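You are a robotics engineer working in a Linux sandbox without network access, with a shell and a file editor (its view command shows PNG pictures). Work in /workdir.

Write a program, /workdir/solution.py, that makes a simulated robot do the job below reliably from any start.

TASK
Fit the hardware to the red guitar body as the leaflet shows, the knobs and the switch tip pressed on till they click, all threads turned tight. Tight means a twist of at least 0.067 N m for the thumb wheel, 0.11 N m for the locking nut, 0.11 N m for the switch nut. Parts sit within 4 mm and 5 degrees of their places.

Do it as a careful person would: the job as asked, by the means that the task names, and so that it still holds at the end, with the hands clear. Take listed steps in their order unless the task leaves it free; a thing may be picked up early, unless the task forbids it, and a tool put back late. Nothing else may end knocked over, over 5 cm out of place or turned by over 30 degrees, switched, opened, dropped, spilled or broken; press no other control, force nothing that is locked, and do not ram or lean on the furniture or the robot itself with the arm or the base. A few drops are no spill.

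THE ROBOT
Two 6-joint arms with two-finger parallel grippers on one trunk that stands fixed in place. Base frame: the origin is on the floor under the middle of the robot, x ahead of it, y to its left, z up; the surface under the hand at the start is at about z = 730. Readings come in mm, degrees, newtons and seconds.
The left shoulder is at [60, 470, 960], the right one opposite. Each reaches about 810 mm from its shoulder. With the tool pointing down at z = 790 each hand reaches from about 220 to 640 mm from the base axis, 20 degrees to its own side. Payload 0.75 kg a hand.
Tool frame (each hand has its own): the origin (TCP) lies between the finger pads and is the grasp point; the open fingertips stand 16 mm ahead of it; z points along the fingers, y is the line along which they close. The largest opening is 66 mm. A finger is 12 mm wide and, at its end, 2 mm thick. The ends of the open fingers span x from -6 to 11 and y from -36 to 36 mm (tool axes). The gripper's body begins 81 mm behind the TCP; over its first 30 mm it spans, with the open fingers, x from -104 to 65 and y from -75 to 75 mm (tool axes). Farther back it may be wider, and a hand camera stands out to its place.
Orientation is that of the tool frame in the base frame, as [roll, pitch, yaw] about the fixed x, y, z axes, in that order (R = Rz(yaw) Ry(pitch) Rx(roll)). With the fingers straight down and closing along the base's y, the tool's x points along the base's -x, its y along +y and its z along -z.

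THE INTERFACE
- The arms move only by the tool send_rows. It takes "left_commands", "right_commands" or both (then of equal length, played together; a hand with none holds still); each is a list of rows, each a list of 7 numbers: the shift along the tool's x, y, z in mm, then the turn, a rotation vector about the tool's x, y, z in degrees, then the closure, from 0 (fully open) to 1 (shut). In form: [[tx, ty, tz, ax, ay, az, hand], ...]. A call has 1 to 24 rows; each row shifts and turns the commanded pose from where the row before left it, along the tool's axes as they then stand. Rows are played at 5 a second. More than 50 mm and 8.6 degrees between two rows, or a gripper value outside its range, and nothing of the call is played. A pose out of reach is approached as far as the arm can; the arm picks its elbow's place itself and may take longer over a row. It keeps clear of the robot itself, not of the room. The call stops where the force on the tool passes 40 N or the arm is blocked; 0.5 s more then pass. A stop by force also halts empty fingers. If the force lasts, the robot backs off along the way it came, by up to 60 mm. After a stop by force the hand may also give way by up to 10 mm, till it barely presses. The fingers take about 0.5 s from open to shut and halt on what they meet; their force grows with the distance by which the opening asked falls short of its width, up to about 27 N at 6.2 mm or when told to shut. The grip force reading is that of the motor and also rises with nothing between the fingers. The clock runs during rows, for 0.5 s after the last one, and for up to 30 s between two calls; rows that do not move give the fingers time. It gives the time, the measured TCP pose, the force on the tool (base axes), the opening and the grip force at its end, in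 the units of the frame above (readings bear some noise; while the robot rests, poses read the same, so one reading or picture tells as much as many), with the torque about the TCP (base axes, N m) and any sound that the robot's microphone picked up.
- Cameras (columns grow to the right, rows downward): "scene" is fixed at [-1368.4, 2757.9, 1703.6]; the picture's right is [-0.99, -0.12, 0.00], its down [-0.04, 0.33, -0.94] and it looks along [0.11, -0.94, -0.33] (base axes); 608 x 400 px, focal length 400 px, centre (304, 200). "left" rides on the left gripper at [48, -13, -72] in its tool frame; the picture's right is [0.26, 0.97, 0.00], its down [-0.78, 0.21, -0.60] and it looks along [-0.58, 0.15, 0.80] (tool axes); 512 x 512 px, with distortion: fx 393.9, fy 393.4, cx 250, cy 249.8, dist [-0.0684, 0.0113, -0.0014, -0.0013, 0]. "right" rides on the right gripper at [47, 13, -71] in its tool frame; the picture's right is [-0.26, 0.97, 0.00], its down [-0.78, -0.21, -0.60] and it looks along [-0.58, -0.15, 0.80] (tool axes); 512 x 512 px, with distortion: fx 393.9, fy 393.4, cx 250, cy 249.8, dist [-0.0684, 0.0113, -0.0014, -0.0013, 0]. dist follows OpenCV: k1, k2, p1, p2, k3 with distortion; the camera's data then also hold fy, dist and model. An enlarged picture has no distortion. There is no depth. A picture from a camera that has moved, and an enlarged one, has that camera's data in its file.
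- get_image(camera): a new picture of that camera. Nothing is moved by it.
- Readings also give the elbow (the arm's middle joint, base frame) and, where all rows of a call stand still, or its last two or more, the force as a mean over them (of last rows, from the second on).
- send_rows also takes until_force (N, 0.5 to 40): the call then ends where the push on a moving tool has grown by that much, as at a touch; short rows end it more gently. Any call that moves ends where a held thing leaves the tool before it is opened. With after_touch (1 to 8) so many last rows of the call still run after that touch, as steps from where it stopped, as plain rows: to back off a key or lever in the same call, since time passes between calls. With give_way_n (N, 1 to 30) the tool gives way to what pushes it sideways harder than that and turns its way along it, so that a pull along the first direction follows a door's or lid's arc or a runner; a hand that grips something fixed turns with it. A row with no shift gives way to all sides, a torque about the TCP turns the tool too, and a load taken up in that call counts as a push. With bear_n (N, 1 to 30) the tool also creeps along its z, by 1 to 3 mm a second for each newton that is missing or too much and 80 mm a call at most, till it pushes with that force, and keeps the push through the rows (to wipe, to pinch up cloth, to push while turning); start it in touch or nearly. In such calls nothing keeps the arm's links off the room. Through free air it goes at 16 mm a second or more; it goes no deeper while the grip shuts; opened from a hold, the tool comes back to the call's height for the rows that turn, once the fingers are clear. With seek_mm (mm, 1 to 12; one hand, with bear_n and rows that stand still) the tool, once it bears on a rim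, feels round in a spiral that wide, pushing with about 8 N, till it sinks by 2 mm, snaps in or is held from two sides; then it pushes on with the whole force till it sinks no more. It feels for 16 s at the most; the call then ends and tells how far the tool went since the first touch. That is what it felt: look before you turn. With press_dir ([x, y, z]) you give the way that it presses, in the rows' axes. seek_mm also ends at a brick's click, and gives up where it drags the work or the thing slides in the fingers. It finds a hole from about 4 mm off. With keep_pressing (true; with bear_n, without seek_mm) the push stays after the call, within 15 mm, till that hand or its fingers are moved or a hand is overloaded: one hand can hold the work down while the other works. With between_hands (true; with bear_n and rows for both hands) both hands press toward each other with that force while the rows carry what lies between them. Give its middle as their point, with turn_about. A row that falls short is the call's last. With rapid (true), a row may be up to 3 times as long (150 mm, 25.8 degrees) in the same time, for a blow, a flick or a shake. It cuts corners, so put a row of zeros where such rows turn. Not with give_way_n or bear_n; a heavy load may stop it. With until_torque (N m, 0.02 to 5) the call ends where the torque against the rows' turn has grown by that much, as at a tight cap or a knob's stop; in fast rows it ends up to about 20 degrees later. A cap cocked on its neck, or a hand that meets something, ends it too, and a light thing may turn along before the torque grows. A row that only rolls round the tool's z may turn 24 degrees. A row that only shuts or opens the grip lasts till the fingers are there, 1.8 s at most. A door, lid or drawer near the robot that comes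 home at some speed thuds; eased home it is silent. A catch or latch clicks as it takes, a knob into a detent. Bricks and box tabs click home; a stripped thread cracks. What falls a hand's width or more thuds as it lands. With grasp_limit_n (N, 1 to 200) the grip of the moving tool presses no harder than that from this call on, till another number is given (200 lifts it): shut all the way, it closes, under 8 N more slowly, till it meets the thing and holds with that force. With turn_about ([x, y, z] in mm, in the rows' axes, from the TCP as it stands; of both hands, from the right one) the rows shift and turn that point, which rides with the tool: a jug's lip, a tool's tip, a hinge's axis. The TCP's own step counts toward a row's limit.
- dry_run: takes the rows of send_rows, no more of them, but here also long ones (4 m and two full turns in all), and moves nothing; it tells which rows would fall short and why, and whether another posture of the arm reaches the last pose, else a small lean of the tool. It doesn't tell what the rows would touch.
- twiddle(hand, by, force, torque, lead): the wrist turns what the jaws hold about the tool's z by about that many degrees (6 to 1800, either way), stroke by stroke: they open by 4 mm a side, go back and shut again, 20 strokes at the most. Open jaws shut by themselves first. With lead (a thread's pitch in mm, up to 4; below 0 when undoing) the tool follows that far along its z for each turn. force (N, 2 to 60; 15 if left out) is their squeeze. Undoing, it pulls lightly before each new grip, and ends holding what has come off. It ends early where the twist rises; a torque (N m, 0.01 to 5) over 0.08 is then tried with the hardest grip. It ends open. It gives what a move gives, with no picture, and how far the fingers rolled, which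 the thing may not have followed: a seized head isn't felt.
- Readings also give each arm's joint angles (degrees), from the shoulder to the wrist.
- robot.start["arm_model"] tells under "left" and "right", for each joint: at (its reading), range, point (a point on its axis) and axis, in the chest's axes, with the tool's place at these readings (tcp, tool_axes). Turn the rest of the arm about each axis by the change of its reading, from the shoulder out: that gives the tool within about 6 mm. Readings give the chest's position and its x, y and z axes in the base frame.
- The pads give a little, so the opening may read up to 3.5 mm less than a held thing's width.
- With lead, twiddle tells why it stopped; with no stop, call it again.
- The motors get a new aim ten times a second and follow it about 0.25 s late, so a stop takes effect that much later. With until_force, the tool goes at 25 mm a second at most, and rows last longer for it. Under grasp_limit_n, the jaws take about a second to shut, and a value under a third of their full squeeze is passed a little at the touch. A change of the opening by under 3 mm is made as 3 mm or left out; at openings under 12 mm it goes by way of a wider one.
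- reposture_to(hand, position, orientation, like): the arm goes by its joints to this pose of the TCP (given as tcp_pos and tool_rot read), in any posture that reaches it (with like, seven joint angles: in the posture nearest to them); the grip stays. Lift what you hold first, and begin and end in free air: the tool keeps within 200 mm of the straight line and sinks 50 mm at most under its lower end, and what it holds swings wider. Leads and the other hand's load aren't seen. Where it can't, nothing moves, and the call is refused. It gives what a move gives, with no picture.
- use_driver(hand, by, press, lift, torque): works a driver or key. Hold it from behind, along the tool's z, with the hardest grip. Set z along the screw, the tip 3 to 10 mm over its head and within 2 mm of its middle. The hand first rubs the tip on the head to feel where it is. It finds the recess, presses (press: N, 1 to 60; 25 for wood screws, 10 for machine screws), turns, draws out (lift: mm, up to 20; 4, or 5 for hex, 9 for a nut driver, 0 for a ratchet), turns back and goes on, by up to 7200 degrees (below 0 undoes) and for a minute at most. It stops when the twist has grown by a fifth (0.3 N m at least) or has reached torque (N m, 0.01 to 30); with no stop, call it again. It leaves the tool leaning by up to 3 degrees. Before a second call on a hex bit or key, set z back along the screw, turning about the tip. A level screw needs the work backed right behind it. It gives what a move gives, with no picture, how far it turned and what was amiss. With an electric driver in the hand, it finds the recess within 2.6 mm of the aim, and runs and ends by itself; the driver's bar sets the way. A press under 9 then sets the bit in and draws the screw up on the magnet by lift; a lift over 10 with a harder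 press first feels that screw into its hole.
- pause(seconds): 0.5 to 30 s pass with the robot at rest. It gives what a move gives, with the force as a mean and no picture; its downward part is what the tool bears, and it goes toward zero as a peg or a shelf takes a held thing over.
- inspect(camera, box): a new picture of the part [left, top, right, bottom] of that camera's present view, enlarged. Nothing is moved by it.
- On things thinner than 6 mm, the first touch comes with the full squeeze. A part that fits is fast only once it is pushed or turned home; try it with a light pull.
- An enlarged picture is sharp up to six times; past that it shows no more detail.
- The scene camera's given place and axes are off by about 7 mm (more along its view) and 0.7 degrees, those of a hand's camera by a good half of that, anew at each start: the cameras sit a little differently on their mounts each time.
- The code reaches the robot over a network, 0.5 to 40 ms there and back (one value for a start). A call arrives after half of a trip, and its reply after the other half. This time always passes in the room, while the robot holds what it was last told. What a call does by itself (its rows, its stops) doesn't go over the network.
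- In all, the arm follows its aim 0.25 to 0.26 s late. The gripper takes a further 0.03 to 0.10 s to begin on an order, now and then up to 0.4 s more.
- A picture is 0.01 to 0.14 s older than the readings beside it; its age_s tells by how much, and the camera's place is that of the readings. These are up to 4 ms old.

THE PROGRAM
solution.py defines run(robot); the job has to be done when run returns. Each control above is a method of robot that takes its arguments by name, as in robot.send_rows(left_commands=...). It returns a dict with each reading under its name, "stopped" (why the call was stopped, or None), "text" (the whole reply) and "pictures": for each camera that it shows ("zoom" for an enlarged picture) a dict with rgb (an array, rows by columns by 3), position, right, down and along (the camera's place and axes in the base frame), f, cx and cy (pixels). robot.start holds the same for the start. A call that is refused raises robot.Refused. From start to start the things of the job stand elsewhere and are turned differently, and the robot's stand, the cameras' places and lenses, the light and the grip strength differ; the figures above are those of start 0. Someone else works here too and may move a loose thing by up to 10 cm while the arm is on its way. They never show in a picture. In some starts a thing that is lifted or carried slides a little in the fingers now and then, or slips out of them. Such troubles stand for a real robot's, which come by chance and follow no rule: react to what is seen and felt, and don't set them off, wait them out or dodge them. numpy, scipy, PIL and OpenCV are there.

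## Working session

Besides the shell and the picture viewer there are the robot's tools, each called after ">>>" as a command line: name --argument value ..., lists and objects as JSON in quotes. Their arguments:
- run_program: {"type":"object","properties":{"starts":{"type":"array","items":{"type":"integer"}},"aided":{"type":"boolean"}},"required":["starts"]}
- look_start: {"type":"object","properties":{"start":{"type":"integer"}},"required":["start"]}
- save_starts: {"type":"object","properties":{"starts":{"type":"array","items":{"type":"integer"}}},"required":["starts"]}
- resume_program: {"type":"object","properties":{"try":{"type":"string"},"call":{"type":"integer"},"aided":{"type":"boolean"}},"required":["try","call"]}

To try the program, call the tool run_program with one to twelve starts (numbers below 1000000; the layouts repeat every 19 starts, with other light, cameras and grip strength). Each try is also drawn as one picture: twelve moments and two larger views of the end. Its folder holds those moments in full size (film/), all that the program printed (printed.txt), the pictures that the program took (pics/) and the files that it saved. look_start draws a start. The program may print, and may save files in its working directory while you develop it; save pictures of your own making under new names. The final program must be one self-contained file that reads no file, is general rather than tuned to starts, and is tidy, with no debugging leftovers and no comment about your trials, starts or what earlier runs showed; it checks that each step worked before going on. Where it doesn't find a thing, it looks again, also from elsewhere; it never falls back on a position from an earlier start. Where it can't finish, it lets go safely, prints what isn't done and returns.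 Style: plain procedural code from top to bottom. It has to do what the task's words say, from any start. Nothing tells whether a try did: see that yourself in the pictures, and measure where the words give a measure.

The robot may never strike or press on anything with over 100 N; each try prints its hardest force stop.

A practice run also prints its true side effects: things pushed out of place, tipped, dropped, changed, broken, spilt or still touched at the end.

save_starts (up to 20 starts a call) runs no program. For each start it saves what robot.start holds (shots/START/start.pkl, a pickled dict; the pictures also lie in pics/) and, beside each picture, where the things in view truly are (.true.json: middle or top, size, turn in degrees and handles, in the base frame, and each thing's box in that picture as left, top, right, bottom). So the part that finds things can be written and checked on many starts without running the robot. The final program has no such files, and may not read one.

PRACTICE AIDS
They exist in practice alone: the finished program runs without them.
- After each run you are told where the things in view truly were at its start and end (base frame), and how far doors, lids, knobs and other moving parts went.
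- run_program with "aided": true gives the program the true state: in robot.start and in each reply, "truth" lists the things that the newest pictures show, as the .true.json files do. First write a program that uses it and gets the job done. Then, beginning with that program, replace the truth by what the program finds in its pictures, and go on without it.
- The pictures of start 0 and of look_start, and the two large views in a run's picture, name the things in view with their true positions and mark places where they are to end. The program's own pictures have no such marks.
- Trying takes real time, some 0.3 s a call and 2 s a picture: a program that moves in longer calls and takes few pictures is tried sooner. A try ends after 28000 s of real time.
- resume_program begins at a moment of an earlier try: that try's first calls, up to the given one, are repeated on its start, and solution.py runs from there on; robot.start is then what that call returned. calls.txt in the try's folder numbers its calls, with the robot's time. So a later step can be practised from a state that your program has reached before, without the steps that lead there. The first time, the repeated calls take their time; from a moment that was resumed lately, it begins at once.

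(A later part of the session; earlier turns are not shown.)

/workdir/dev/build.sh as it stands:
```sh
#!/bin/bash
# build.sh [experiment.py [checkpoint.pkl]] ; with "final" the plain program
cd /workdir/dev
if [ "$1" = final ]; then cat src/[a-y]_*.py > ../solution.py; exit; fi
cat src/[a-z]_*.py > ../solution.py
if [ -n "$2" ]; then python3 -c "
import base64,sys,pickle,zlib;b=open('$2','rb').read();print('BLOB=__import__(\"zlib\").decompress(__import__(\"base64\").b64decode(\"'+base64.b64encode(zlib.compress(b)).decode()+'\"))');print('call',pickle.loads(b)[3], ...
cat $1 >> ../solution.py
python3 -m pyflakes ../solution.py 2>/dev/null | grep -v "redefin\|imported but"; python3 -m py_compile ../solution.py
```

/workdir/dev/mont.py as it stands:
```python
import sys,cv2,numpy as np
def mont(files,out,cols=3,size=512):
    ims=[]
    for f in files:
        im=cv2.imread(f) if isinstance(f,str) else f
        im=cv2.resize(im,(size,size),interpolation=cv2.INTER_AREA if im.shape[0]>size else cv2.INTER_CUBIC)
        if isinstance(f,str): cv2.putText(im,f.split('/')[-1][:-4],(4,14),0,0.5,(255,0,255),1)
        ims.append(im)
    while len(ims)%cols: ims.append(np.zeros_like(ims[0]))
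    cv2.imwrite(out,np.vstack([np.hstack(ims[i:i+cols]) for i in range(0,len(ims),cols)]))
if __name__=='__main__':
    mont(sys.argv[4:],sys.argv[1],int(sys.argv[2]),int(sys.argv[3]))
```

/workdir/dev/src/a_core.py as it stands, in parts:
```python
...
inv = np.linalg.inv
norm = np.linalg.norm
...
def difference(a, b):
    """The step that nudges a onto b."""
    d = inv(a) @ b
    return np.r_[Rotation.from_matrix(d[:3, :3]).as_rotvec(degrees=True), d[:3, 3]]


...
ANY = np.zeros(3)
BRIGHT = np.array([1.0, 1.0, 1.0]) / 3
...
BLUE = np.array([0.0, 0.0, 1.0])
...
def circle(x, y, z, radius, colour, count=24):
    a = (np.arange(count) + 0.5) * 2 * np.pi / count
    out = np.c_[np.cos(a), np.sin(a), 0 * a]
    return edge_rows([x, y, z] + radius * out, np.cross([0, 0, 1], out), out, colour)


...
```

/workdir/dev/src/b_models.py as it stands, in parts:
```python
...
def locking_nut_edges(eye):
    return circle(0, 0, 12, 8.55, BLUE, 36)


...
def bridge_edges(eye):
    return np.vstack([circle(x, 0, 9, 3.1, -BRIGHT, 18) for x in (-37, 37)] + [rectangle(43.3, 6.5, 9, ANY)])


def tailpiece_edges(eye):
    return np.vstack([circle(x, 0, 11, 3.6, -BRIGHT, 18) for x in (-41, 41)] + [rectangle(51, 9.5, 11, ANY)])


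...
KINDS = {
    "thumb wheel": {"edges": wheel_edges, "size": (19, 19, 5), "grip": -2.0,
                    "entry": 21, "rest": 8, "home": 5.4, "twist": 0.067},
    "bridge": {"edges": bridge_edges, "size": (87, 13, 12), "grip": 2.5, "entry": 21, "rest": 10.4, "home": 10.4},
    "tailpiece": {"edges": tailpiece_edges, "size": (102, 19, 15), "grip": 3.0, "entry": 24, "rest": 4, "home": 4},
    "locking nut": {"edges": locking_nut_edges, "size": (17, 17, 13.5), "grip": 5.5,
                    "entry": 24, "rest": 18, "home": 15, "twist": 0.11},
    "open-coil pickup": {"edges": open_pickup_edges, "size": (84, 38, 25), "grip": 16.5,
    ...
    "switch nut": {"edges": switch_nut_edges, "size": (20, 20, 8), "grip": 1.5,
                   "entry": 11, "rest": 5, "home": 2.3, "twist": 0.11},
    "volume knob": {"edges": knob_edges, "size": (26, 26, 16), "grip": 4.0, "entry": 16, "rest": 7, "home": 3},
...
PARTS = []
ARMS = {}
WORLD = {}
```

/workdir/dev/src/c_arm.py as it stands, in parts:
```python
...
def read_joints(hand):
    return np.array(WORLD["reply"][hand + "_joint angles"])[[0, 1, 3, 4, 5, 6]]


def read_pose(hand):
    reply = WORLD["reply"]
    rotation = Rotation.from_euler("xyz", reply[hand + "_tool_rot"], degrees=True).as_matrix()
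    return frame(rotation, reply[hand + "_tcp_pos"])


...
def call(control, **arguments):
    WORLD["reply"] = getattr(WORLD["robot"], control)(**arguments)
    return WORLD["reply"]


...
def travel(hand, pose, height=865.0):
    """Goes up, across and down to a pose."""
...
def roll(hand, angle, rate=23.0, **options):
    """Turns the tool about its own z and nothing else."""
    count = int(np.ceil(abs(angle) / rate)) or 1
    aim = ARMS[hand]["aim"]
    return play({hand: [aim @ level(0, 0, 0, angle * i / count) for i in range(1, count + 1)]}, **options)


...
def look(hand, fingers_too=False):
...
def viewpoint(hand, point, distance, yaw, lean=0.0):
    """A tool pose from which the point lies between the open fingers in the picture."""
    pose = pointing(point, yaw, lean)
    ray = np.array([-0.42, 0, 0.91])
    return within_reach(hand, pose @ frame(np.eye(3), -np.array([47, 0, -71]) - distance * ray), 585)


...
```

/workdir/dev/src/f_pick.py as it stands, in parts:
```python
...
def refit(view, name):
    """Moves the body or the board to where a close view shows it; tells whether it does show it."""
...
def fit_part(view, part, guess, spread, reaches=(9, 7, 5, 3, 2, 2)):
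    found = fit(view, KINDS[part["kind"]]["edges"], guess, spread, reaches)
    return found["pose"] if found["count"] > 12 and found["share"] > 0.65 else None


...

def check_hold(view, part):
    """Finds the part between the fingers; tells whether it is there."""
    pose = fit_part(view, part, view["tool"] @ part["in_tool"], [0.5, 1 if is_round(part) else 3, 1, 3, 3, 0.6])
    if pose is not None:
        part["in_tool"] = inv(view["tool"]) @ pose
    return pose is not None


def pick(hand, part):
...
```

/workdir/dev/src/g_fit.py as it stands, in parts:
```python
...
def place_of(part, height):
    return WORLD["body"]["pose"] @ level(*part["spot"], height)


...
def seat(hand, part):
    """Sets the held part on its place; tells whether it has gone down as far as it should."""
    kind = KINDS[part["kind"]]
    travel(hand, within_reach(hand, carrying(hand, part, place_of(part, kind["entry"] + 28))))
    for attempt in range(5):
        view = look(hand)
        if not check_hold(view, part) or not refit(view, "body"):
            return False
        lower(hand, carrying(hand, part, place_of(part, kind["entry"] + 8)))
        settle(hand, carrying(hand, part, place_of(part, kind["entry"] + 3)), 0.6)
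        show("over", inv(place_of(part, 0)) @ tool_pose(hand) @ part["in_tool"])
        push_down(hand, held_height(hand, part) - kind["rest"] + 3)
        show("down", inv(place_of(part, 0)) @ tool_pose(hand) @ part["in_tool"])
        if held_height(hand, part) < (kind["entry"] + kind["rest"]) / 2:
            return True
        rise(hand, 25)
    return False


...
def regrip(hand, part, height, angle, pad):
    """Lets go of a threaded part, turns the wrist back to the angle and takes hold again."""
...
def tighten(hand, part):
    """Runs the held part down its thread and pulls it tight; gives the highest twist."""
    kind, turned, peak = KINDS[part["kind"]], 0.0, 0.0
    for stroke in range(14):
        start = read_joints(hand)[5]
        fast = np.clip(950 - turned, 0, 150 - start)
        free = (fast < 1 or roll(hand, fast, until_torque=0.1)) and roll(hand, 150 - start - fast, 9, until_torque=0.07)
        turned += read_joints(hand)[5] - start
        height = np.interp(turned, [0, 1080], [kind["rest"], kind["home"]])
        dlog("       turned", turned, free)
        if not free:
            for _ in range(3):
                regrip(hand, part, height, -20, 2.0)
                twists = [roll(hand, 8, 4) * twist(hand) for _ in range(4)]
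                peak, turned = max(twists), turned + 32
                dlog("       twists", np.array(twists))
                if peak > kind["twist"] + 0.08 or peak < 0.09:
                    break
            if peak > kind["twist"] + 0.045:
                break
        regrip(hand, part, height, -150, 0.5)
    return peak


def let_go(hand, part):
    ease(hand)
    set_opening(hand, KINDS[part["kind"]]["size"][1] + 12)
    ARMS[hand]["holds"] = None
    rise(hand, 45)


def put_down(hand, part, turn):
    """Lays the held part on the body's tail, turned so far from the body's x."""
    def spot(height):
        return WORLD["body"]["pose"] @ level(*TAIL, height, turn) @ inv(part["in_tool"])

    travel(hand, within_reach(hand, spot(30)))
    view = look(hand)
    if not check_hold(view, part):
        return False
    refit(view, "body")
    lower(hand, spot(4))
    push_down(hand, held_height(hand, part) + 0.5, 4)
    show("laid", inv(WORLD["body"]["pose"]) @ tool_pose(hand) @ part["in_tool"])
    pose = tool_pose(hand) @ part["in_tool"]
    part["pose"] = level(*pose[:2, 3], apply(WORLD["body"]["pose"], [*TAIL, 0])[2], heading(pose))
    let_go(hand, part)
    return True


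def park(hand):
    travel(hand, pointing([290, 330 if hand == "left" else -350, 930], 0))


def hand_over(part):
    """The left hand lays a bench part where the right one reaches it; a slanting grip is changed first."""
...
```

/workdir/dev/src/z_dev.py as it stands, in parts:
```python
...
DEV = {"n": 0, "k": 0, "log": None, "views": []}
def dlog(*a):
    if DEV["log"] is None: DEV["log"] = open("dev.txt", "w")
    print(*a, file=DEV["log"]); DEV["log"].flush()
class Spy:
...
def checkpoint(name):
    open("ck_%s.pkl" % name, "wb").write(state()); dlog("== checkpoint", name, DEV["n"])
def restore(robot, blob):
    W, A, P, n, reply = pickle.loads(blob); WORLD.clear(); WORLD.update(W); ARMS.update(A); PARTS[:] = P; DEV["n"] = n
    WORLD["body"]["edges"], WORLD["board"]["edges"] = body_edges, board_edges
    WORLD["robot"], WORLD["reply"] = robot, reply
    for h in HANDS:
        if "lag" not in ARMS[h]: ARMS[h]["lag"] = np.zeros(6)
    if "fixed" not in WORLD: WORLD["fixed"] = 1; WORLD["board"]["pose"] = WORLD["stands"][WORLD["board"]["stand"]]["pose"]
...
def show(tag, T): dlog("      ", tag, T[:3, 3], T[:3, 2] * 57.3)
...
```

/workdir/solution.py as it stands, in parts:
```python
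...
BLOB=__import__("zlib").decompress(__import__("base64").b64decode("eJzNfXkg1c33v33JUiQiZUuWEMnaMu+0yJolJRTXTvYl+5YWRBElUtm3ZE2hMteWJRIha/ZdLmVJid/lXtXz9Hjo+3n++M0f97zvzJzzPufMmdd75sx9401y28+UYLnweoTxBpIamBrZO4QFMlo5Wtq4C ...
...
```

View /workdir/runs/033_start6/film.png

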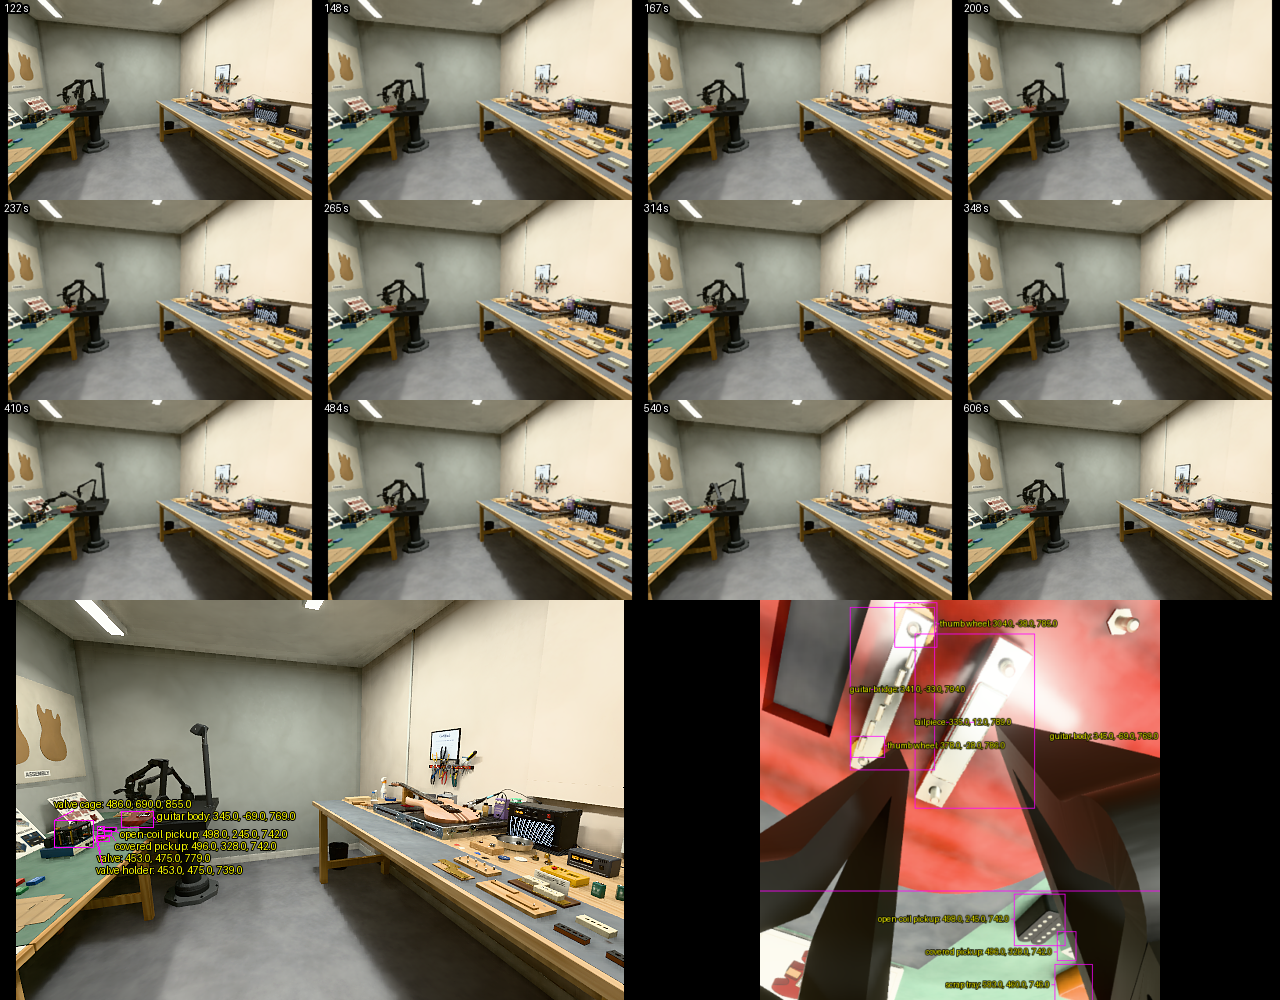

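```bash
cd /workdir/dev && R=../runs/033_start6; python3 mont.py ../pics/m1.png 3 512 $R/f0267_19.jpg $R/f0292_28.jpg $R/f0314_34.jpg $R/f0384_54.jpg $R/f0328_35.jpg $R/f0401_56.jpg
```

```text
(no output)
```

View /workdir/pics/m1.png

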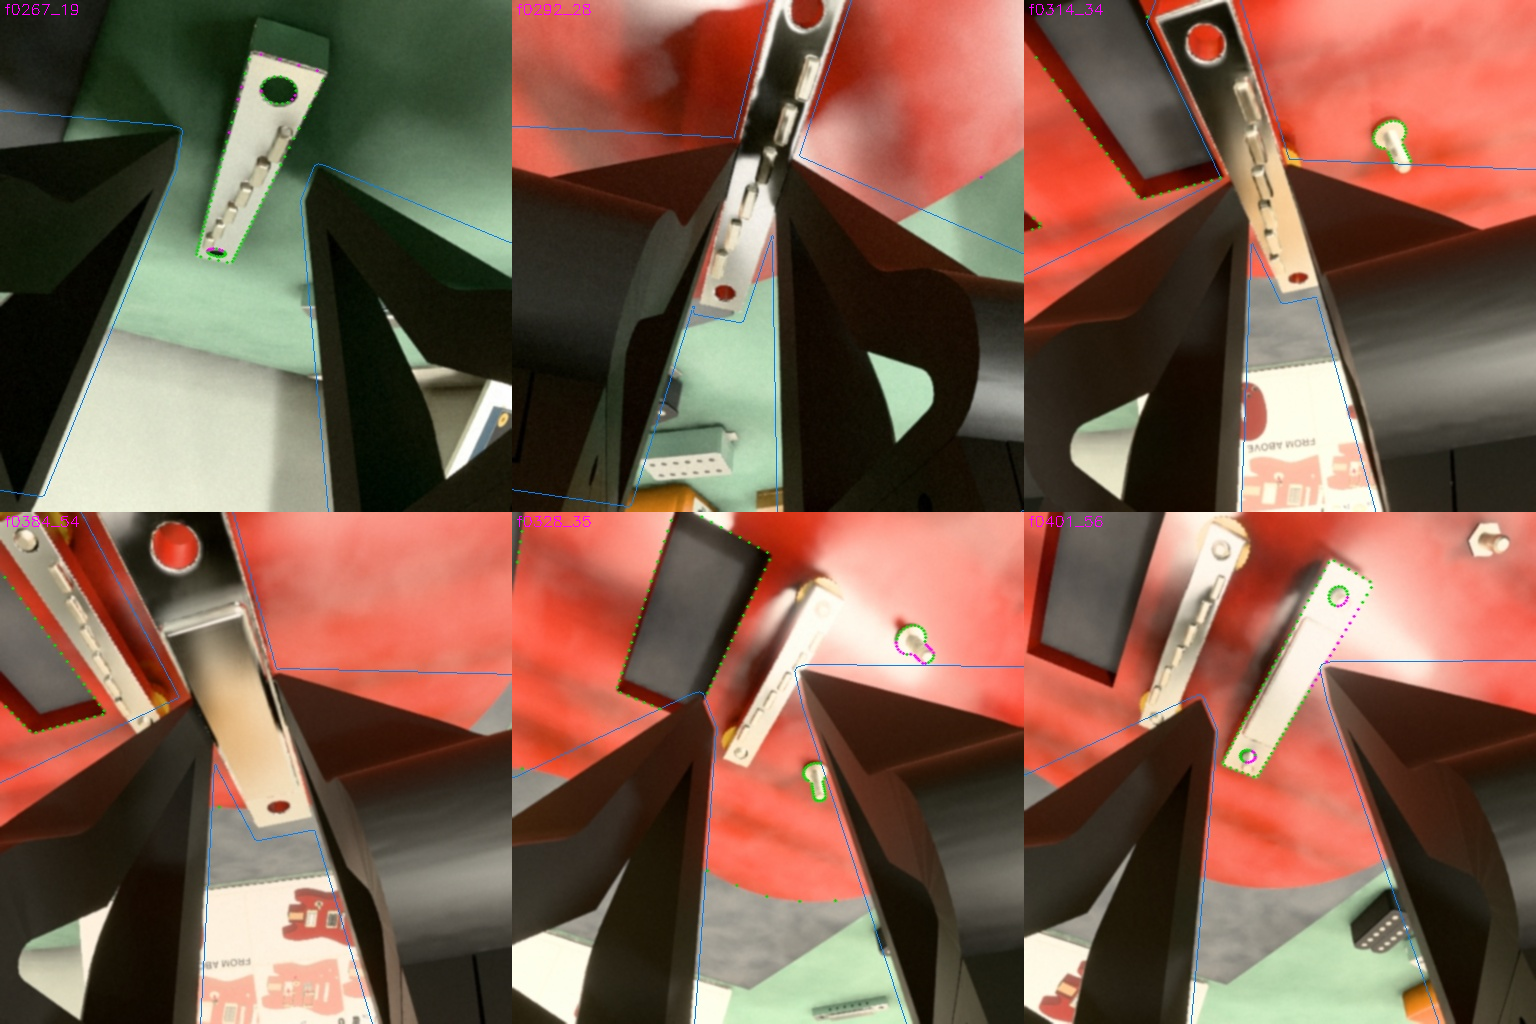

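```bash
cd /workdir/dev && python3 - <<'E'
p='src/b_models.py'; s=open(p).read()
s=s.replace("circle(x, 0, 9, 3.1, -BRIGHT, 18)","circle(x, 0, 9, 3.1, ANY, 18)").replace("circle(x, 0, 11, 3.6, -BRIGHT, 18)","circle(x, 0, 11, 3.6, ANY, 18)")
s=s.replace('"entry": 21, "rest": 8, "home": 5.4, "twist": 0.067}','"entry": 21, "rest": 8, "home": 5.4, "twist": 0.067, "run": 1080}')
s=s.replace('"entry": 24, "rest": 18, "home": 15, "twist": 0.11}','"entry": 24, "rest": 17, "home": 14.5, "twist": 0.11, "run": 0}')
s=s.replace('"entry": 11, "rest": 5, "home": 2.3, "twist": 0.11}','"entry": 11, "rest": 5, "home": 2.3, "twist": 0.11, "run": 0}')
s=s.replace('"entry": 21, "rest": 10.4, "home": 10.4}','"entry": 21, "rest": 10, "home": 10}').replace('"entry": 24, "rest": 4, "home": 4}','"entry": 24, "rest": 3.5, "home": 3.5}')
open(p,'w').write(s)
p='src/g_fit.py'; s=open(p).read()
s=s.replace('np.clip(950 - turned','np.clip(kind["run"] - 130 - turned').replace('[0, 1080], [kind','[0, kind["run"] or 1080], [kind')
s=s.replace('''        if not check_hold(view, part) or not refit(view, "body"):
            return False
''','''        if not check_hold(view, part):
            return False
        refit(view, "body")
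''')
open(p,'w').write(s)
E
cat > xc.py <<'E'
def result(h, part, dist=170, yaw=50):
    k = KINDS[part["kind"]]; ARMS[h]["opening"] = 66
    travel(h, viewpoint(h, place_of(part, k["home"] + k["size"][2] / 2)[:3, 3], dist, yaw)); v = look(h); refit(v, "body")
    p = fit_part(v, part, place_of(part, k["home"]), [1, 1, 2, 2, 2, 4])
    if p is not None: show("result", inv(place_of(part, 0)) @ p)
E
cat > x13b.py <<'E'
def run(robot):
    restore(Spy(robot), BLOB)
    h = "right"
    for i in (4, 5):
        part = PARTS[i]
        assert pick(h, part) and seat(h, part)
        dlog("PEAK", tighten(h, part))
        let_go(h, part); part["fitted"] = True
        result(h, part)
        checkpoint("p%d" % i)
    for i in (6, 7):
        part = PARTS[i]
        park(h)
        assert hand_over(part)
        checkpoint("s%d" % i)
        assert pick(h, part) and seat(h, part)
        let_go(h, part); part["fitted"] = True
        result(h, part)
        checkpoint("p%d" % i)
E
cat xc.py x13b.py > x13.py; ./build.sh x13.py ../runs/033_start6/ck_p3.pkl
```

```text
call 401
```

>>> resume_program --try "033_start6" --call 401

```text
start 6: the program crashed; ended at 623 s after 12 calls; force stops 0; side effects: gb lock0 is still touched; picture: runs/034_start6/film.png
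truly, at the start (base frame, mm): open-coil pickup middle [498.0, 245.0, 742.0], turned -79.0 degrees; pickup ring middle [635.0, -379.0, 749.0], turned -84.0 degrees; covered pickup middle [496.0, 328.0, 742.0], turned -98.0 degrees; pickup ring middle [645.0, -479.0, 749.0], turned -84.0 degrees; guitar bridge middle [676.0, 243.0, 736.0], turned -70.0 degrees; tailpiece middle [690.0, 343.0, 737.0], turned -123.0 degrees; switch washer middle [544.0, -369.0, 748.0], turned -84.0 degrees; thumb wheel middle [483.0, -361.0, 749.0], turned -84.0 degrees; locking nut middle [494.0, -472.0, 746.0], turned -84.0 degrees; thumb wheel middle [488.0, -416.0, 749.0], turned -84.0 degrees; locking nut middle [500.0, -528.0, 746.0], turned -84.0 degrees; volume knob middle [423.0, -367.0, 747.0], turned -84.0 degrees; volume knob middle [434.0, -478.0, 747.0], turned -84.0 degrees; tone knob middle [429.0, -422.0, 747.0], turned -84.0 degrees; tone knob middle [440.0, -534.0, 747.0], turned -84.0 degrees; switch nut middle [551.0, -438.0, 751.0], turned -84.0 degrees
truly, at the end (base frame, mm): open-coil pickup middle [498.0, 245.0, 742.0], turned -79.0 degrees; covered pickup middle [496.0, 328.0, 742.0], turned -98.0 degrees; pickup ring middle [645.0, -479.0, 749.0], turned -84.0 degrees; guitar bridge middle [341.0, -33.0, 794.0], turned -82.0 degrees; tailpiece middle [335.0, 12.0, 789.0], turned -82.0 degrees; switch washer middle [544.0, -368.0, 748.0], turned -84.0 degrees; locking nut middle [493.0, -471.0, 780.0], turned -84.0 degrees; locking nut middle [500.0, -528.0, 746.0], turned -84.0 degrees; volume knob middle [434.0, -478.0, 747.0], turned -84.0 degrees; tone knob middle [440.0, -534.0, 747.0], turned -84.0 degrees; switch tip middle [557.0, -503.0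, 749.0], turned -84.0 degrees; parts board middle [551.0, -438.0, 740.0], turned -84.0 degrees; valve middle [453.0, 475.0, 779.0], turned -90.0 degrees; valve holder middle [453.0, 475.0, 739.0], turned -90.0 degrees; scrap tray middle [583.0, 460.0, 746.0], turned -90.0 degrees; burnt valve middle [486.0, 644.0, 833.0], turned -90.0 degrees
Traceback (most recent call last):
  File "solution.py", line 1221, in run
    assert pick(h, part) and seat(h, part)
           ^^^^^^^^^^^^^^^^^^^^^^^^^^^^^^^
AssertionError
```

```bash
cd /workdir/dev && R=../runs/034_start6; cat $R/dev.txt | cut -c1-170; python3 mont.py ../pics/m1.png 2 512 $R/f*.jpg
```

```text
#402 611s   r [501.3, -466.6, 796.6] F[-1.0, 0.1, 3.5] Mz0.02 o39.3/0.1  
    f0403_1 locking_nut 36 1.00 [-0.    0.   -0.    0.05 -0.35  0.03] [ 497.65 -471.41  739.02] 5.8
#404 613s   r [496.4, -470.0, 768.9] F[0.6, -0.2, 2.4] Mz-0.1 o39.3/0.1  
    f0405_2 locking_nut 36 0.75 [-0.03 -0.04 -0.   -0.13  0.32  0.27] [ 497.49 -471.11  739.29] 5.8
#406 615s   r [495.1, -469.4, 762.1] F[1.0, -0.2, 2.4] Mz-0.05 o39.3/0.1  
#407 617s   r [493.8, -470.2, 760.3] F[-3.0, 0.0, 2.0] Mz0.02 o39.3/0.2  
#408 620s   r [495.5, -470.6, 760.8] F[0.0, 0.2, 2.2] Mz0.02 o39.3/0.1  
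    f0409_3 locking_nut 36 0.72 [-0.01 -0.01  0.   -0.03 -0.07 -0.11] [ 497.47 -471.18  739.18] 5.8
#410 620s   r [494.6, -470.4, 760.9] F[-2.1, -0.3, -1.1] Mz-0.04 o39.3/0.0  
#411 621s   r [494.9, -470.4, 761.1] F[-4.2, 0.1, -0.7] Mz0.02 o16.1/25.8  
       before [ 1.68  0.05 20.78] [ -0.1    0.13 -57.3 ]
#412 623s   r [494.0, -470.0, 794.2] F[0.4, 0.3, -5.5] Mz-0.03 o16.1/25.8  
    f0413_4 locking_nut 23 0.52 [ 0.02 -0.41  0.    1.17 -0.06  0.22] [ 496.94 -469.88  772.84] 5.9
       after [ 1.68  0.   20.78] [ -0.1    0.13 -57.3 ]
```

View /workdir/pics/m1.png

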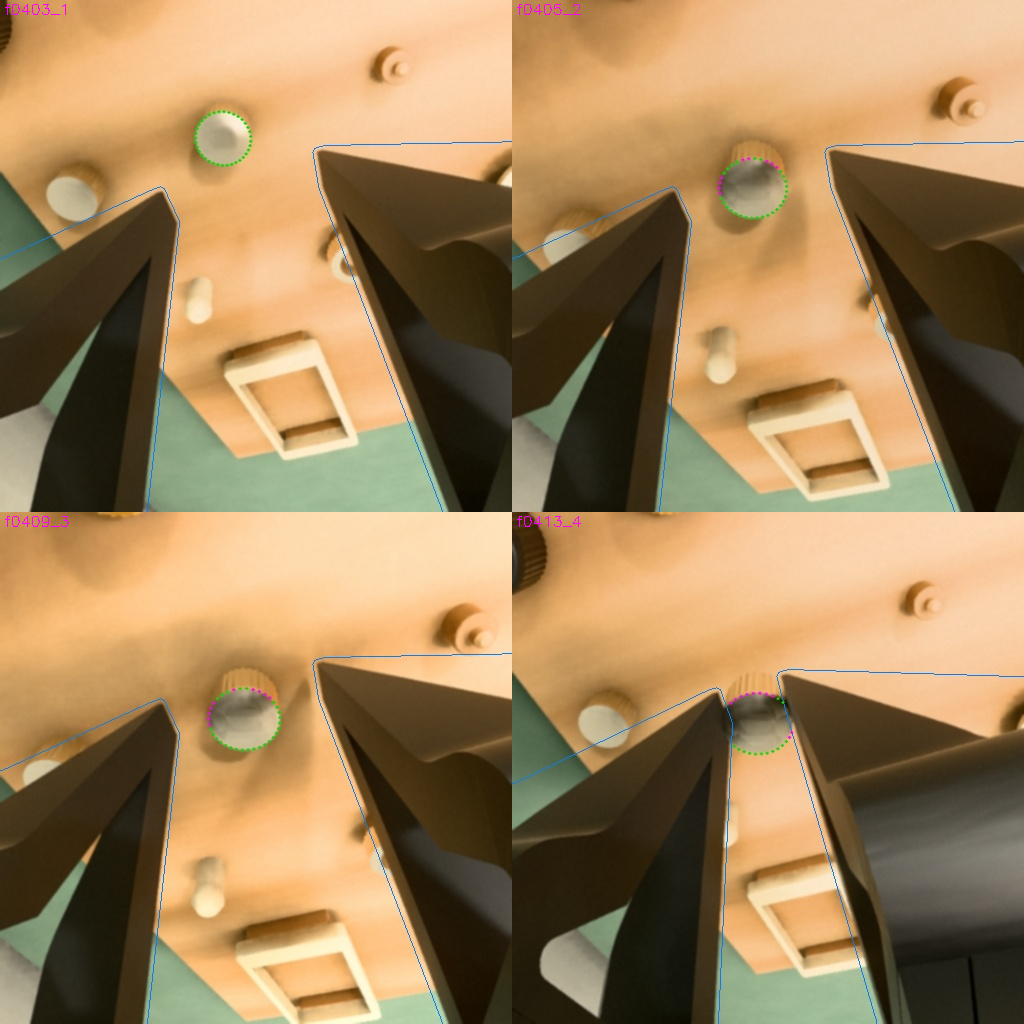

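```bash
cd /workdir/dev && python3 - <<'E'
p='src/b_models.py'; s=open(p).read()
s=s.replace("circle(0, 0, 12, 8.55, BLUE, 36)","circle(0, 0, 12, 8.55, ANY, 36)")
open(p,'w').write(s)
p='src/f_pick.py'; s=open(p).read()
s=s.replace('''def check_hold(view, part):
    """Finds the part between the fingers; tells whether it is there."""
''','''def gripping(hand, part):
    return -3.5 < WORLD["reply"][hand + "_opening"] - KINDS[part["kind"]]["size"][1] < 1.5


def check_hold(view, part):
    """Tells whether the part is between the fingers, and notes where the picture shows it."""
    if not gripping(view["hand"], part):
        return False
''').replace('''        part["in_tool"] = inv(view["tool"]) @ pose
    return pose is not None
''','''        part["in_tool"] = inv(view["tool"]) @ pose
    return True
''')
open(p,'w').write(s)
E
./build.sh x13.py ../runs/033_start6/ck_p3.pkl
```

```text
call 401
```

>>> resume_program --try "033_start6" --call 401

```text
start 6: the program ran to its end; ended at 1630 s after 801 calls; force stops 0; side effects: none; picture: runs/035_start6/film.png
truly, at the start (base frame, mm): open-coil pickup middle [498.0, 245.0, 742.0], turned -79.0 degrees; pickup ring middle [635.0, -379.0, 749.0], turned -84.0 degrees; covered pickup middle [496.0, 328.0, 742.0], turned -98.0 degrees; pickup ring middle [645.0, -479.0, 749.0], turned -84.0 degrees; guitar bridge middle [676.0, 243.0, 736.0], turned -70.0 degrees; tailpiece middle [690.0, 343.0, 737.0], turned -123.0 degrees; switch washer middle [544.0, -369.0, 748.0], turned -84.0 degrees; thumb wheel middle [483.0, -361.0, 749.0], turned -84.0 degrees; locking nut middle [494.0, -472.0, 746.0], turned -84.0 degrees; thumb wheel middle [488.0, -416.0, 749.0], turned -84.0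 degrees; locking nut middle [500.0, -528.0, 746.0], turned -84.0 degrees; volume knob middle [423.0, -367.0, 747.0], turned -84.0 degrees; volume knob middle [434.0, -478.0, 747.0], turned -84.0 degrees; tone knob middle [429.0, -422.0, 747.0], turned -84.0 degrees; tone knob middle [440.0, -534.0, 747.0], turned -84.0 degrees; switch nut middle [551.0, -438.0, 751.0], turned -84.0 degrees
truly, at the end (base frame, mm): open-coil pickup middle [348.0, -77.0, 777.0], turned -82.0 degrees; covered pickup middle [360.0, -169.0, 777.0], turned -82.0 degrees; guitar bridge middle [341.0, -33.0, 794.0], turned -82.0 degrees; tailpiece middle [334.0, 12.0, 789.0], turned -83.0 degrees; thumb wheel middle [378.0, -29.0, 786.0], turned -46.0 degrees; locking nut middle [375.0, 18.0, 800.0], turned -50.0 degrees; guitar body middle [345.0, -69.0, 769.0], turned -82.0 degrees; valve middle [453.0, 475.0, 779.0], turned -90.0 degrees; valve holder middle [453.0, 475.0, 739.0], turned -90.0 degrees; parts board middle [551.0, -438.0, 740.0], turned -84.0 degrees; scrap tray middle [583.0, 460.0, 746.0], turned -90.0 degrees; valve cage middle [486.0, 690.0, 855.0], turned -90.0 degrees
```

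```bash
cd /workdir/dev && grep -v "^#" ../runs/035_start6/dev.txt | cut -c1-150 | grep -v "regrip miss"
```

```text
    f0403_1 locking_nut 36 1.00 [-0.01 -0.    0.    0.01 -0.17 -0.09] [ 497.59 -471.24  738.9 ] 5.8
    f0405_2 locking_nut 36 1.00 [ 0.03  0.03  0.    0.24 -0.18 -0.07] [ 497.84 -471.4   738.83] 5.8
    f0408_3 locking_nut 36 1.00 [ 0.01  0.03  0.    0.   -0.02 -0.04] [ 497.85 -471.42  738.8 ] 5.8
       before [ 1.02 -0.83 21.37] [ -0.18   0.15 -57.3 ]
    f0412_4 locking_nut 23 0.96 [ 0.02  0.2   0.    0.96 -0.32 -0.12] [ 497.41 -470.7   771.62] 5.7
       after [ 0.03 -0.22 21.5 ] [ -0.38   0.16 -57.3 ]
    f0414_5 locking_nut 23 1.00 [-0.05 -0.24 -0.    0.06  0.02  0.13] [382.09  14.09 836.01] 61.8
    f0414_6 body 7 1.00 [-0.1  -0.01 -0.05 -0.11 -0.04 -0.13] [346.05 -31.19 777.64] 7.7
       over [-0.36  0.49 27.64] [ 0.24  0.05 57.3 ]
       down [ 0.57  0.34 20.24] [ 0.16 -0.02 57.3 ]
       turned 146.5 True
       turned 446.0 True
       turned 746.0 True
       turned 1044.4 True
       turned 1343.4 True
       turned 1642.8000000000002 True
       turned 1769.8000000000002 False
       twists [0.05 0.03 0.05 0.06]
       turned 2100.2000000000003 True
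       turned 2197.6000000000004 False
       twists [0.07 0.1  0.1  0.07]
       twists [0.06 0.08 0.12 0.07]
       twists [0.07 0.13 0.11 0.07]
       turned 2295.7000000000003 False
       twists [0.04 0.11 0.12 0.1 ]
       twists [0.06 0.07 0.15 0.09]
       twists [0.07 0.07 0.12 0.12]
       turned 2394.4 False
       twists [0.08 0.06 0.14 0.09]
       twists [0.06 0.09 0.09 0.12]
       twists [0.06 0.07 0.11 0.12]
       turned 2493.6 False
       twists [0.07 0.04 0.12 0.12]
       twists [0.06 0.08 0.12 0.12]
       twists [0.07 0.04 0.1  0.12]
       turned 2594.2999999999997 False
       twists [0.07 0.04 0.11 0.1 ]
       twists [0.07 0.05 0.12 0.12]
       twists [0.07 0.08 0.09 0.12]
       turned 2694.9999999999995 False
       twists [0.08 0.08 0.1  0.14]
       twists [0.07 0.06 0.13 0.13]
       twists [0.11 0.09 0.11 0.14]
PEAK 0.14
    f0958_7 body 33 0.97 [ 0.01 -0.02 -0.19 -0.11 -0.03 -0.33] [346.05 -31.18 777.44] 7.6
    f0958_8 locking_nut 36 0.97 [-0.11  0.02 -0.    0.03  0.4   0.15] [380.34  20.17 792.92] 7.6
       result [ 0.03  0.4  14.65] [ 0.02  0.11 57.3 ]
== checkpoint p4 958
    f0960_9 locking_nut 36 1.00 [-0.01 -0.01 -0.   -0.17 -0.25  0.08] [ 503.05 -527.05  739.13] 5.8
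    f0962_10 locking_nut 36 1.00 [-0.    0.03  0.    0.19 -0.29 -0.08] [ 503.27 -527.31  739.05] 5.8
    f0968_11 locking_nut 36 1.00 [-0.02  0.04  0.    0.03  0.18 -0.09] [ 503.28 -527.13  738.97] 5.8
       before [ 1.35 -0.41 20.81] [ -0.27   0.18 -57.3 ]
    f0972_12 locking_nut 23 0.91 [ 0.03  0.05  0.    0.22 -0.25 -0.02] [ 501.81 -526.06  770.77] 6.2
       after [ 1.08 -0.2  20.83] [ -0.33   0.16 -57.3 ]
    f0975_13 locking_nut 23 0.91 [ 0.01  0.03 -0.    0.06  0.07 -0.07] [308.45  -3.49 836.15] 75.4
    f0975_14 body 56 0.89 [ 0.05 -0.06 -0.05 -0.06  0.15  0.38] [345.97 -31.04 777.82] 7.6
       over [-0.53 -0.35 26.62] [ 0.2  -0.09 57.3 ]
       down [ 0.09  0.58 20.43] [ 0.07 -0.25 57.3 ]
       turned 146.1 True
       turned 445.30000000000007 True
       turned 745.2 True
       turned 1044.5 True
       turned 1344.5 True
       turned 1643.2 True
       turned 1943.3000000000002 True
       turned 2189.7000000000003 False
       twists [0.12 0.15 0.11 0.09]
       twists [0.13 0.14 0.12 0.09]
       twists [0.14 0.11 0.16 0.07]
PEAK 0.1575
    f1100_15 body 125 0.96 [-0.11  0.13  0.11 -0.25 -0.06 -0.42] [345.73 -31.13 777.39] 7.7
    f1100_16 locking_nut 36 0.94 [-0.02  0.2  -0.    0.03  0.34 -0.2 ] [298.73   9.26 791.16] 7.7
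       result [ 0.03  0.34 14.3 ] [ 0.2   0.02 57.3 ]
== checkpoint p5 1100
    f1103_17 open_pickup 142 0.96 [-0.01 -0.09 -0.19  0.7  -0.02  0.4 ] [502.1  246.34 730.36] 10.8
    f1105_18 open_pickup 142 0.96 [-0.01 -0.17 -0.05  0.18  0.05  0.49] [502.27 246.42 730.86] 10.8
    f1110_19 open_pickup 142 0.94 [-0.01 -0.09  0.07 -0.05  0.12 -0.2 ] [502.2  246.53 730.65] 10.8
       before [ 3.36  0.78 32.51] [  0.17  -0.17 -57.3 ]
    f1114_20 open_pickup 130 0.97 [-0.01  0.04  0.09 -0.55  0.03  0.22] [500.31 247.28 762.53] 10.7
       after [ 3.91  0.03 32.29] [  0.13  -0.16 -57.3 ]
    f1116_21 open_pickup 130 0.96 [-0.    0.01  0.01  0.03  0.05 -0.13] [335.65  86.58 810.26] 52.8
    f1116_22 body 0 0.00 [-0.  0.  0.  0.  0.  0.] [345.73 -31.13 777.39] 7.7
       laid [  5.59 117.75   0.4 ] [ 0.03  0.07 57.3 ]
== checkpoint s6 1124
    f1126_23 open_pickup 142 0.99 [-0.11 -0.23 -0.35 -0.28 -0.42  0.59] [334.73  87.84 778.32] 52.3
    f1128_24 open_pickup 142 0.98 [-0.07 -0.23  0.03  0.18 -0.05 -0.24] [334.89  87.96 778.08] 52.4
    f1130_25 open_pickup 142 0.98 [-0.12 -0.16 -0.07  0.    0.05  0.16] [334.85  87.99 778.25] 52.3
       before [ 8.43  0.02 31.55] [-14.1    0.35 -55.54]
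    f1134_26 open_pickup 129 0.98 [-0.1  -0.15  0.1  -0.46 -0.15 -1.1 ] [335.07  85.88 804.34] 52.3
       after [ 9.15 -0.15 32.51] [-13.96   0.45 -55.57]
    f1136_27 open_pickup 129 0.97 [-0.09 -0.08 -0.01  0.09 -0.08 -0.16] [351.25 -72.81 811.27] 7.8
    f1136_28 body 24 1.00 [-0.03 -0.07 -0.12  0.33 -0.33  0.5 ] [346.1  -31.42 777.89] 7.6
       over [-0.36  0.06  3.39] [ 0.09 -0.22 57.3 ]
       down [  0.53  -0.15 -13.52] [-0.25 -0.36 57.3 ]
    f1151_29 body 42 1.00 [-0.09 -0.09 -0.12  0.11 -0.33  0.66] [345.88 -31.45 778.05] 7.6
    f1151_30 open_pickup 123 1.00 [-0.14 -0.21 -0.03  0.59  0.19  0.62] [352.44 -74.76 764.65] 7.5
       result [  0.59   0.19 -13.38] [-0.21  0.14 57.3 ]
== checkpoint p6 1151
    f1154_31 covered_pickup 152 0.98 [ 0.04 -0.09  0.02 -0.41 -0.13  1.4 ] [499.28 329.01 730.73] -8.2
    f1156_32 covered_pickup 155 0.94 [-0.01  0.16 -0.04 -0.07  0.01  0.39] [499.21 329.03 731.11] -8.3
    f1160_33 covered_pickup 155 0.95 [-0.06  0.12  0.09  0.11 -0.   -0.19] [499.32 329.01 730.92] -8.2
       before [ 3.18 -0.12 32.31] [ -0.27   0.21 -57.3 ]
    f1164_34 covered_pickup 145 0.92 [ 0.06 -0.07 -0.    0.12 -0.1  -0.02] [497.34 329.62 762.85] -8.2
       after [ 3.06 -0.1  32.33] [ -0.2    0.15 -57.3 ]
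    f1166_35 covered_pickup 144 0.93 [-0.19  0.07 -0.04  0.03 -0.1  -0.09] [335.68  86.91 809.41] 52.4
    f1166_36 body 0 0.00 [-0.  0.  0.  0.  0.  0.] [345.88 -31.45 778.05] 7.6
       laid [  5.44 117.96  -0.05] [-0.44 -0.03 57.3 ]
== checkpoint s7 1174
    f1176_37 covered_pickup 153 0.93 [-0.23 -0.29 -0.06 -0.26  0.08  0.06] [335.36  87.44 778.27] 52.5
    f1178_38 covered_pickup 156 0.91 [-0.24 -0.29 -0.04  0.18 -0.14 -0.23] [335.59  87.5  778.05] 52.4
    f1180_39 covered_pickup 156 0.90 [-0.17 -0.19 -0.03  0.1  -0.17  0.03] [335.78  87.48 778.08] 52.4
       before [ 7.29 -0.42 32.64] [-13.84   0.68 -55.6 ]
    f1184_40 covered_pickup 144 0.95 [ 0.02 -0.43 -0.2   0.55 -0.35 -0.42] [334.15  85.06 803.5 ] 52.2
       after [ 6.86 -0.36 33.18] [-13.42   0.66 -55.7 ]
    f1186_41 covered_pickup 143 0.90 [ 0.13  0.5   0.18 -0.81  0.19  0.55] [ 364.01 -163.95  812.5 ] 7.8
    f1186_42 body 0 0.00 [-0.  0.  0.  0.  0.  0.] [345.88 -31.45 778.05] 7.6
       over [-0.53  0.51  3.31] [ 0.08  0.06 57.3 ]
       down [  0.68  -0.66 -13.69] [ 0.03  0.03 57.3 ]
    f1202_43 body 35 0.91 [-0.12  0.08 -0.02 -0.04 -0.13  0.17] [345.85 -31.59 778.22] 7.5
    f1202_44 covered_pickup 156 0.92 [-0.15 -0.4   0.04  0.73 -0.64 -0.03] [ 364.72 -166.94  764.41] 7.6
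       result [  0.73  -0.64 -14.03] [-0.4   0.15 57.3 ]
== checkpoint p7 1202
```

View /workdir/runs/035_start6/film.png

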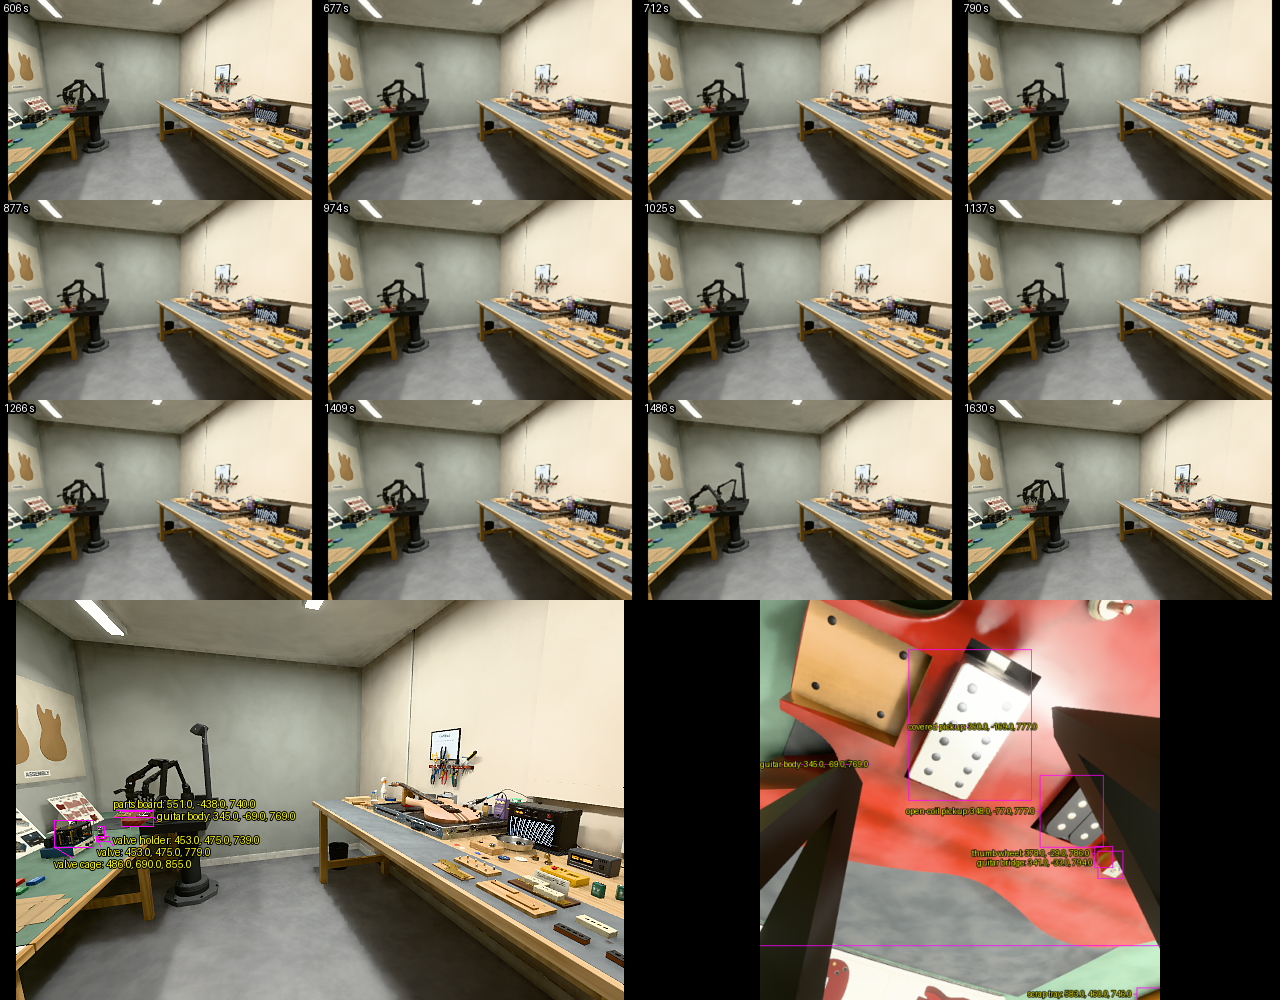

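```bash
cd /workdir/dev && cat > x14.py <<'E'
def true_yaw(name, near):
    WORLD["robot"].get_image(camera="right")
    ts = DEV["truth"]; ts = ts["things"] if isinstance(ts, dict) else ts
    c = [t for t in ts if t["name"] == name and norm(np.array(t["centre"][:2]) - near[:2]) < 20]
    return (c[0]["yaw"], c[0]["centre"][2]) if c else None
def mz(h, n=6): return np.mean([call("pause", seconds=0.5)[h + "_moment"][2] for _ in range(n)])
def run(robot):
    restore(Spy(robot), BLOB)
    h = "right"; part = PARTS[4]; k = KINDS[part["kind"]]; k["rest"], k["home"] = 20, 15.2
    assert pick(h, part) and seat(h, part)
    at = place_of(part, 0)[:3, 3]
    dlog("YAW", true_yaw("locking nut", at)); dlog(DEV["truth"])
    turned = 0
    while turned < 2090:
        s = read_joints(h)[5]; roll(h, min(150 - s, 2100 - turned)); turned += read_joints(h)[5] - s
        dlog("YAW", turned, true_yaw("locking nut", at))
        regrip(h, part, np.interp(turned, [0, 2180], [20, 15.2]), -150, 1.5)
        dlog("YAW regrip", true_yaw("locking nut", at))
    checkpoint("near")
    for i in range(36):
        roll(h, 4, 4); turned += 4; m0 = WORLD["reply"][h + "_moment"][2]
        m = mz(h, 4)
        dlog("STEP", turned, m0, "%.3f" % m, true_yaw("locking nut", at), WORLD["reply"][h + "_opening"], WORLD["reply"][h + "_finger_force"], difference(read_pose(h), ARMS[h]["aim"])[2])
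E
./build.sh x14.py ../runs/033_start6/ck_p3.pkl
```

```text
call 401
```

>>> resume_program --try "033_start6" --call 401 --aided true

```text
start 6: the program ran to its end; ended at 917 s after 327 calls; force stops 0; side effects: gb body is still touched; gb lock0 is still touched; picture: runs/036_start6/film.png
truly, at the start (base frame, mm): open-coil pickup middle [498.0, 245.0, 742.0], turned -79.0 degrees; pickup ring middle [635.0, -379.0, 749.0], turned -84.0 degrees; covered pickup middle [496.0, 328.0, 742.0], turned -98.0 degrees; pickup ring middle [645.0, -479.0, 749.0], turned -84.0 degrees; guitar bridge middle [676.0, 243.0, 736.0], turned -70.0 degrees; tailpiece middle [690.0, 343.0, 737.0], turned -123.0 degrees; switch washer middle [544.0, -369.0, 748.0], turned -84.0 degrees; thumb wheel middle [483.0, -361.0, 749.0], turned -84.0 degrees; locking nut middle [494.0, -472.0, 746.0], turned -84.0 degrees; thumb wheel middle [488.0, -416.0, 749.0], turned -84.0 degrees; locking nut middle [500.0, -528.0, 746.0], turned -84.0 degrees; volume knob middle [423.0, -367.0, 747.0], turned -84.0 degrees; volume knob middle [434.0, -478.0, 747.0], turned -84.0 degrees; tone knob middle [429.0, -422.0, 747.0], turned -84.0 degrees; tone knob middle [440.0, -534.0, 747.0], turned -84.0 degrees; switch nut middle [551.0, -438.0, 751.0], turned -84.0 degrees
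truly, at the end (base frame, mm): open-coil pickup middle [498.0, 245.0, 742.0], turned -79.0 degrees; covered pickup middle [496.0, 328.0, 742.0], turned -98.0 degrees; guitar bridge middle [341.0, -34.0, 794.0], turned -82.0 degrees; tailpiece middle [335.0, 11.0, 789.0], turned -83.0 degrees; thumb wheel middle [378.0, -30.0, 786.0], turned -46.0 degrees; locking nut middle [375.0, 16.0, 800.0], turned -39.0 degrees; guitar body middle [345.0, -70.0, 769.0], turned -82.0 degrees; valve middle [453.0, 475.0, 779.0], turned -90.0 degrees; valve holder middle [453.0, 475.0, 739.0], turned -90.0 degrees; scrap tray middle [583.0, 460.0, 746.0], turned -90.0 degrees; valve cage middle [486.0, 690.0, 855.0], turned -90.0 degrees; leaflet middle [827.0, -30.0, 863.0], turned -90.0 degrees
```

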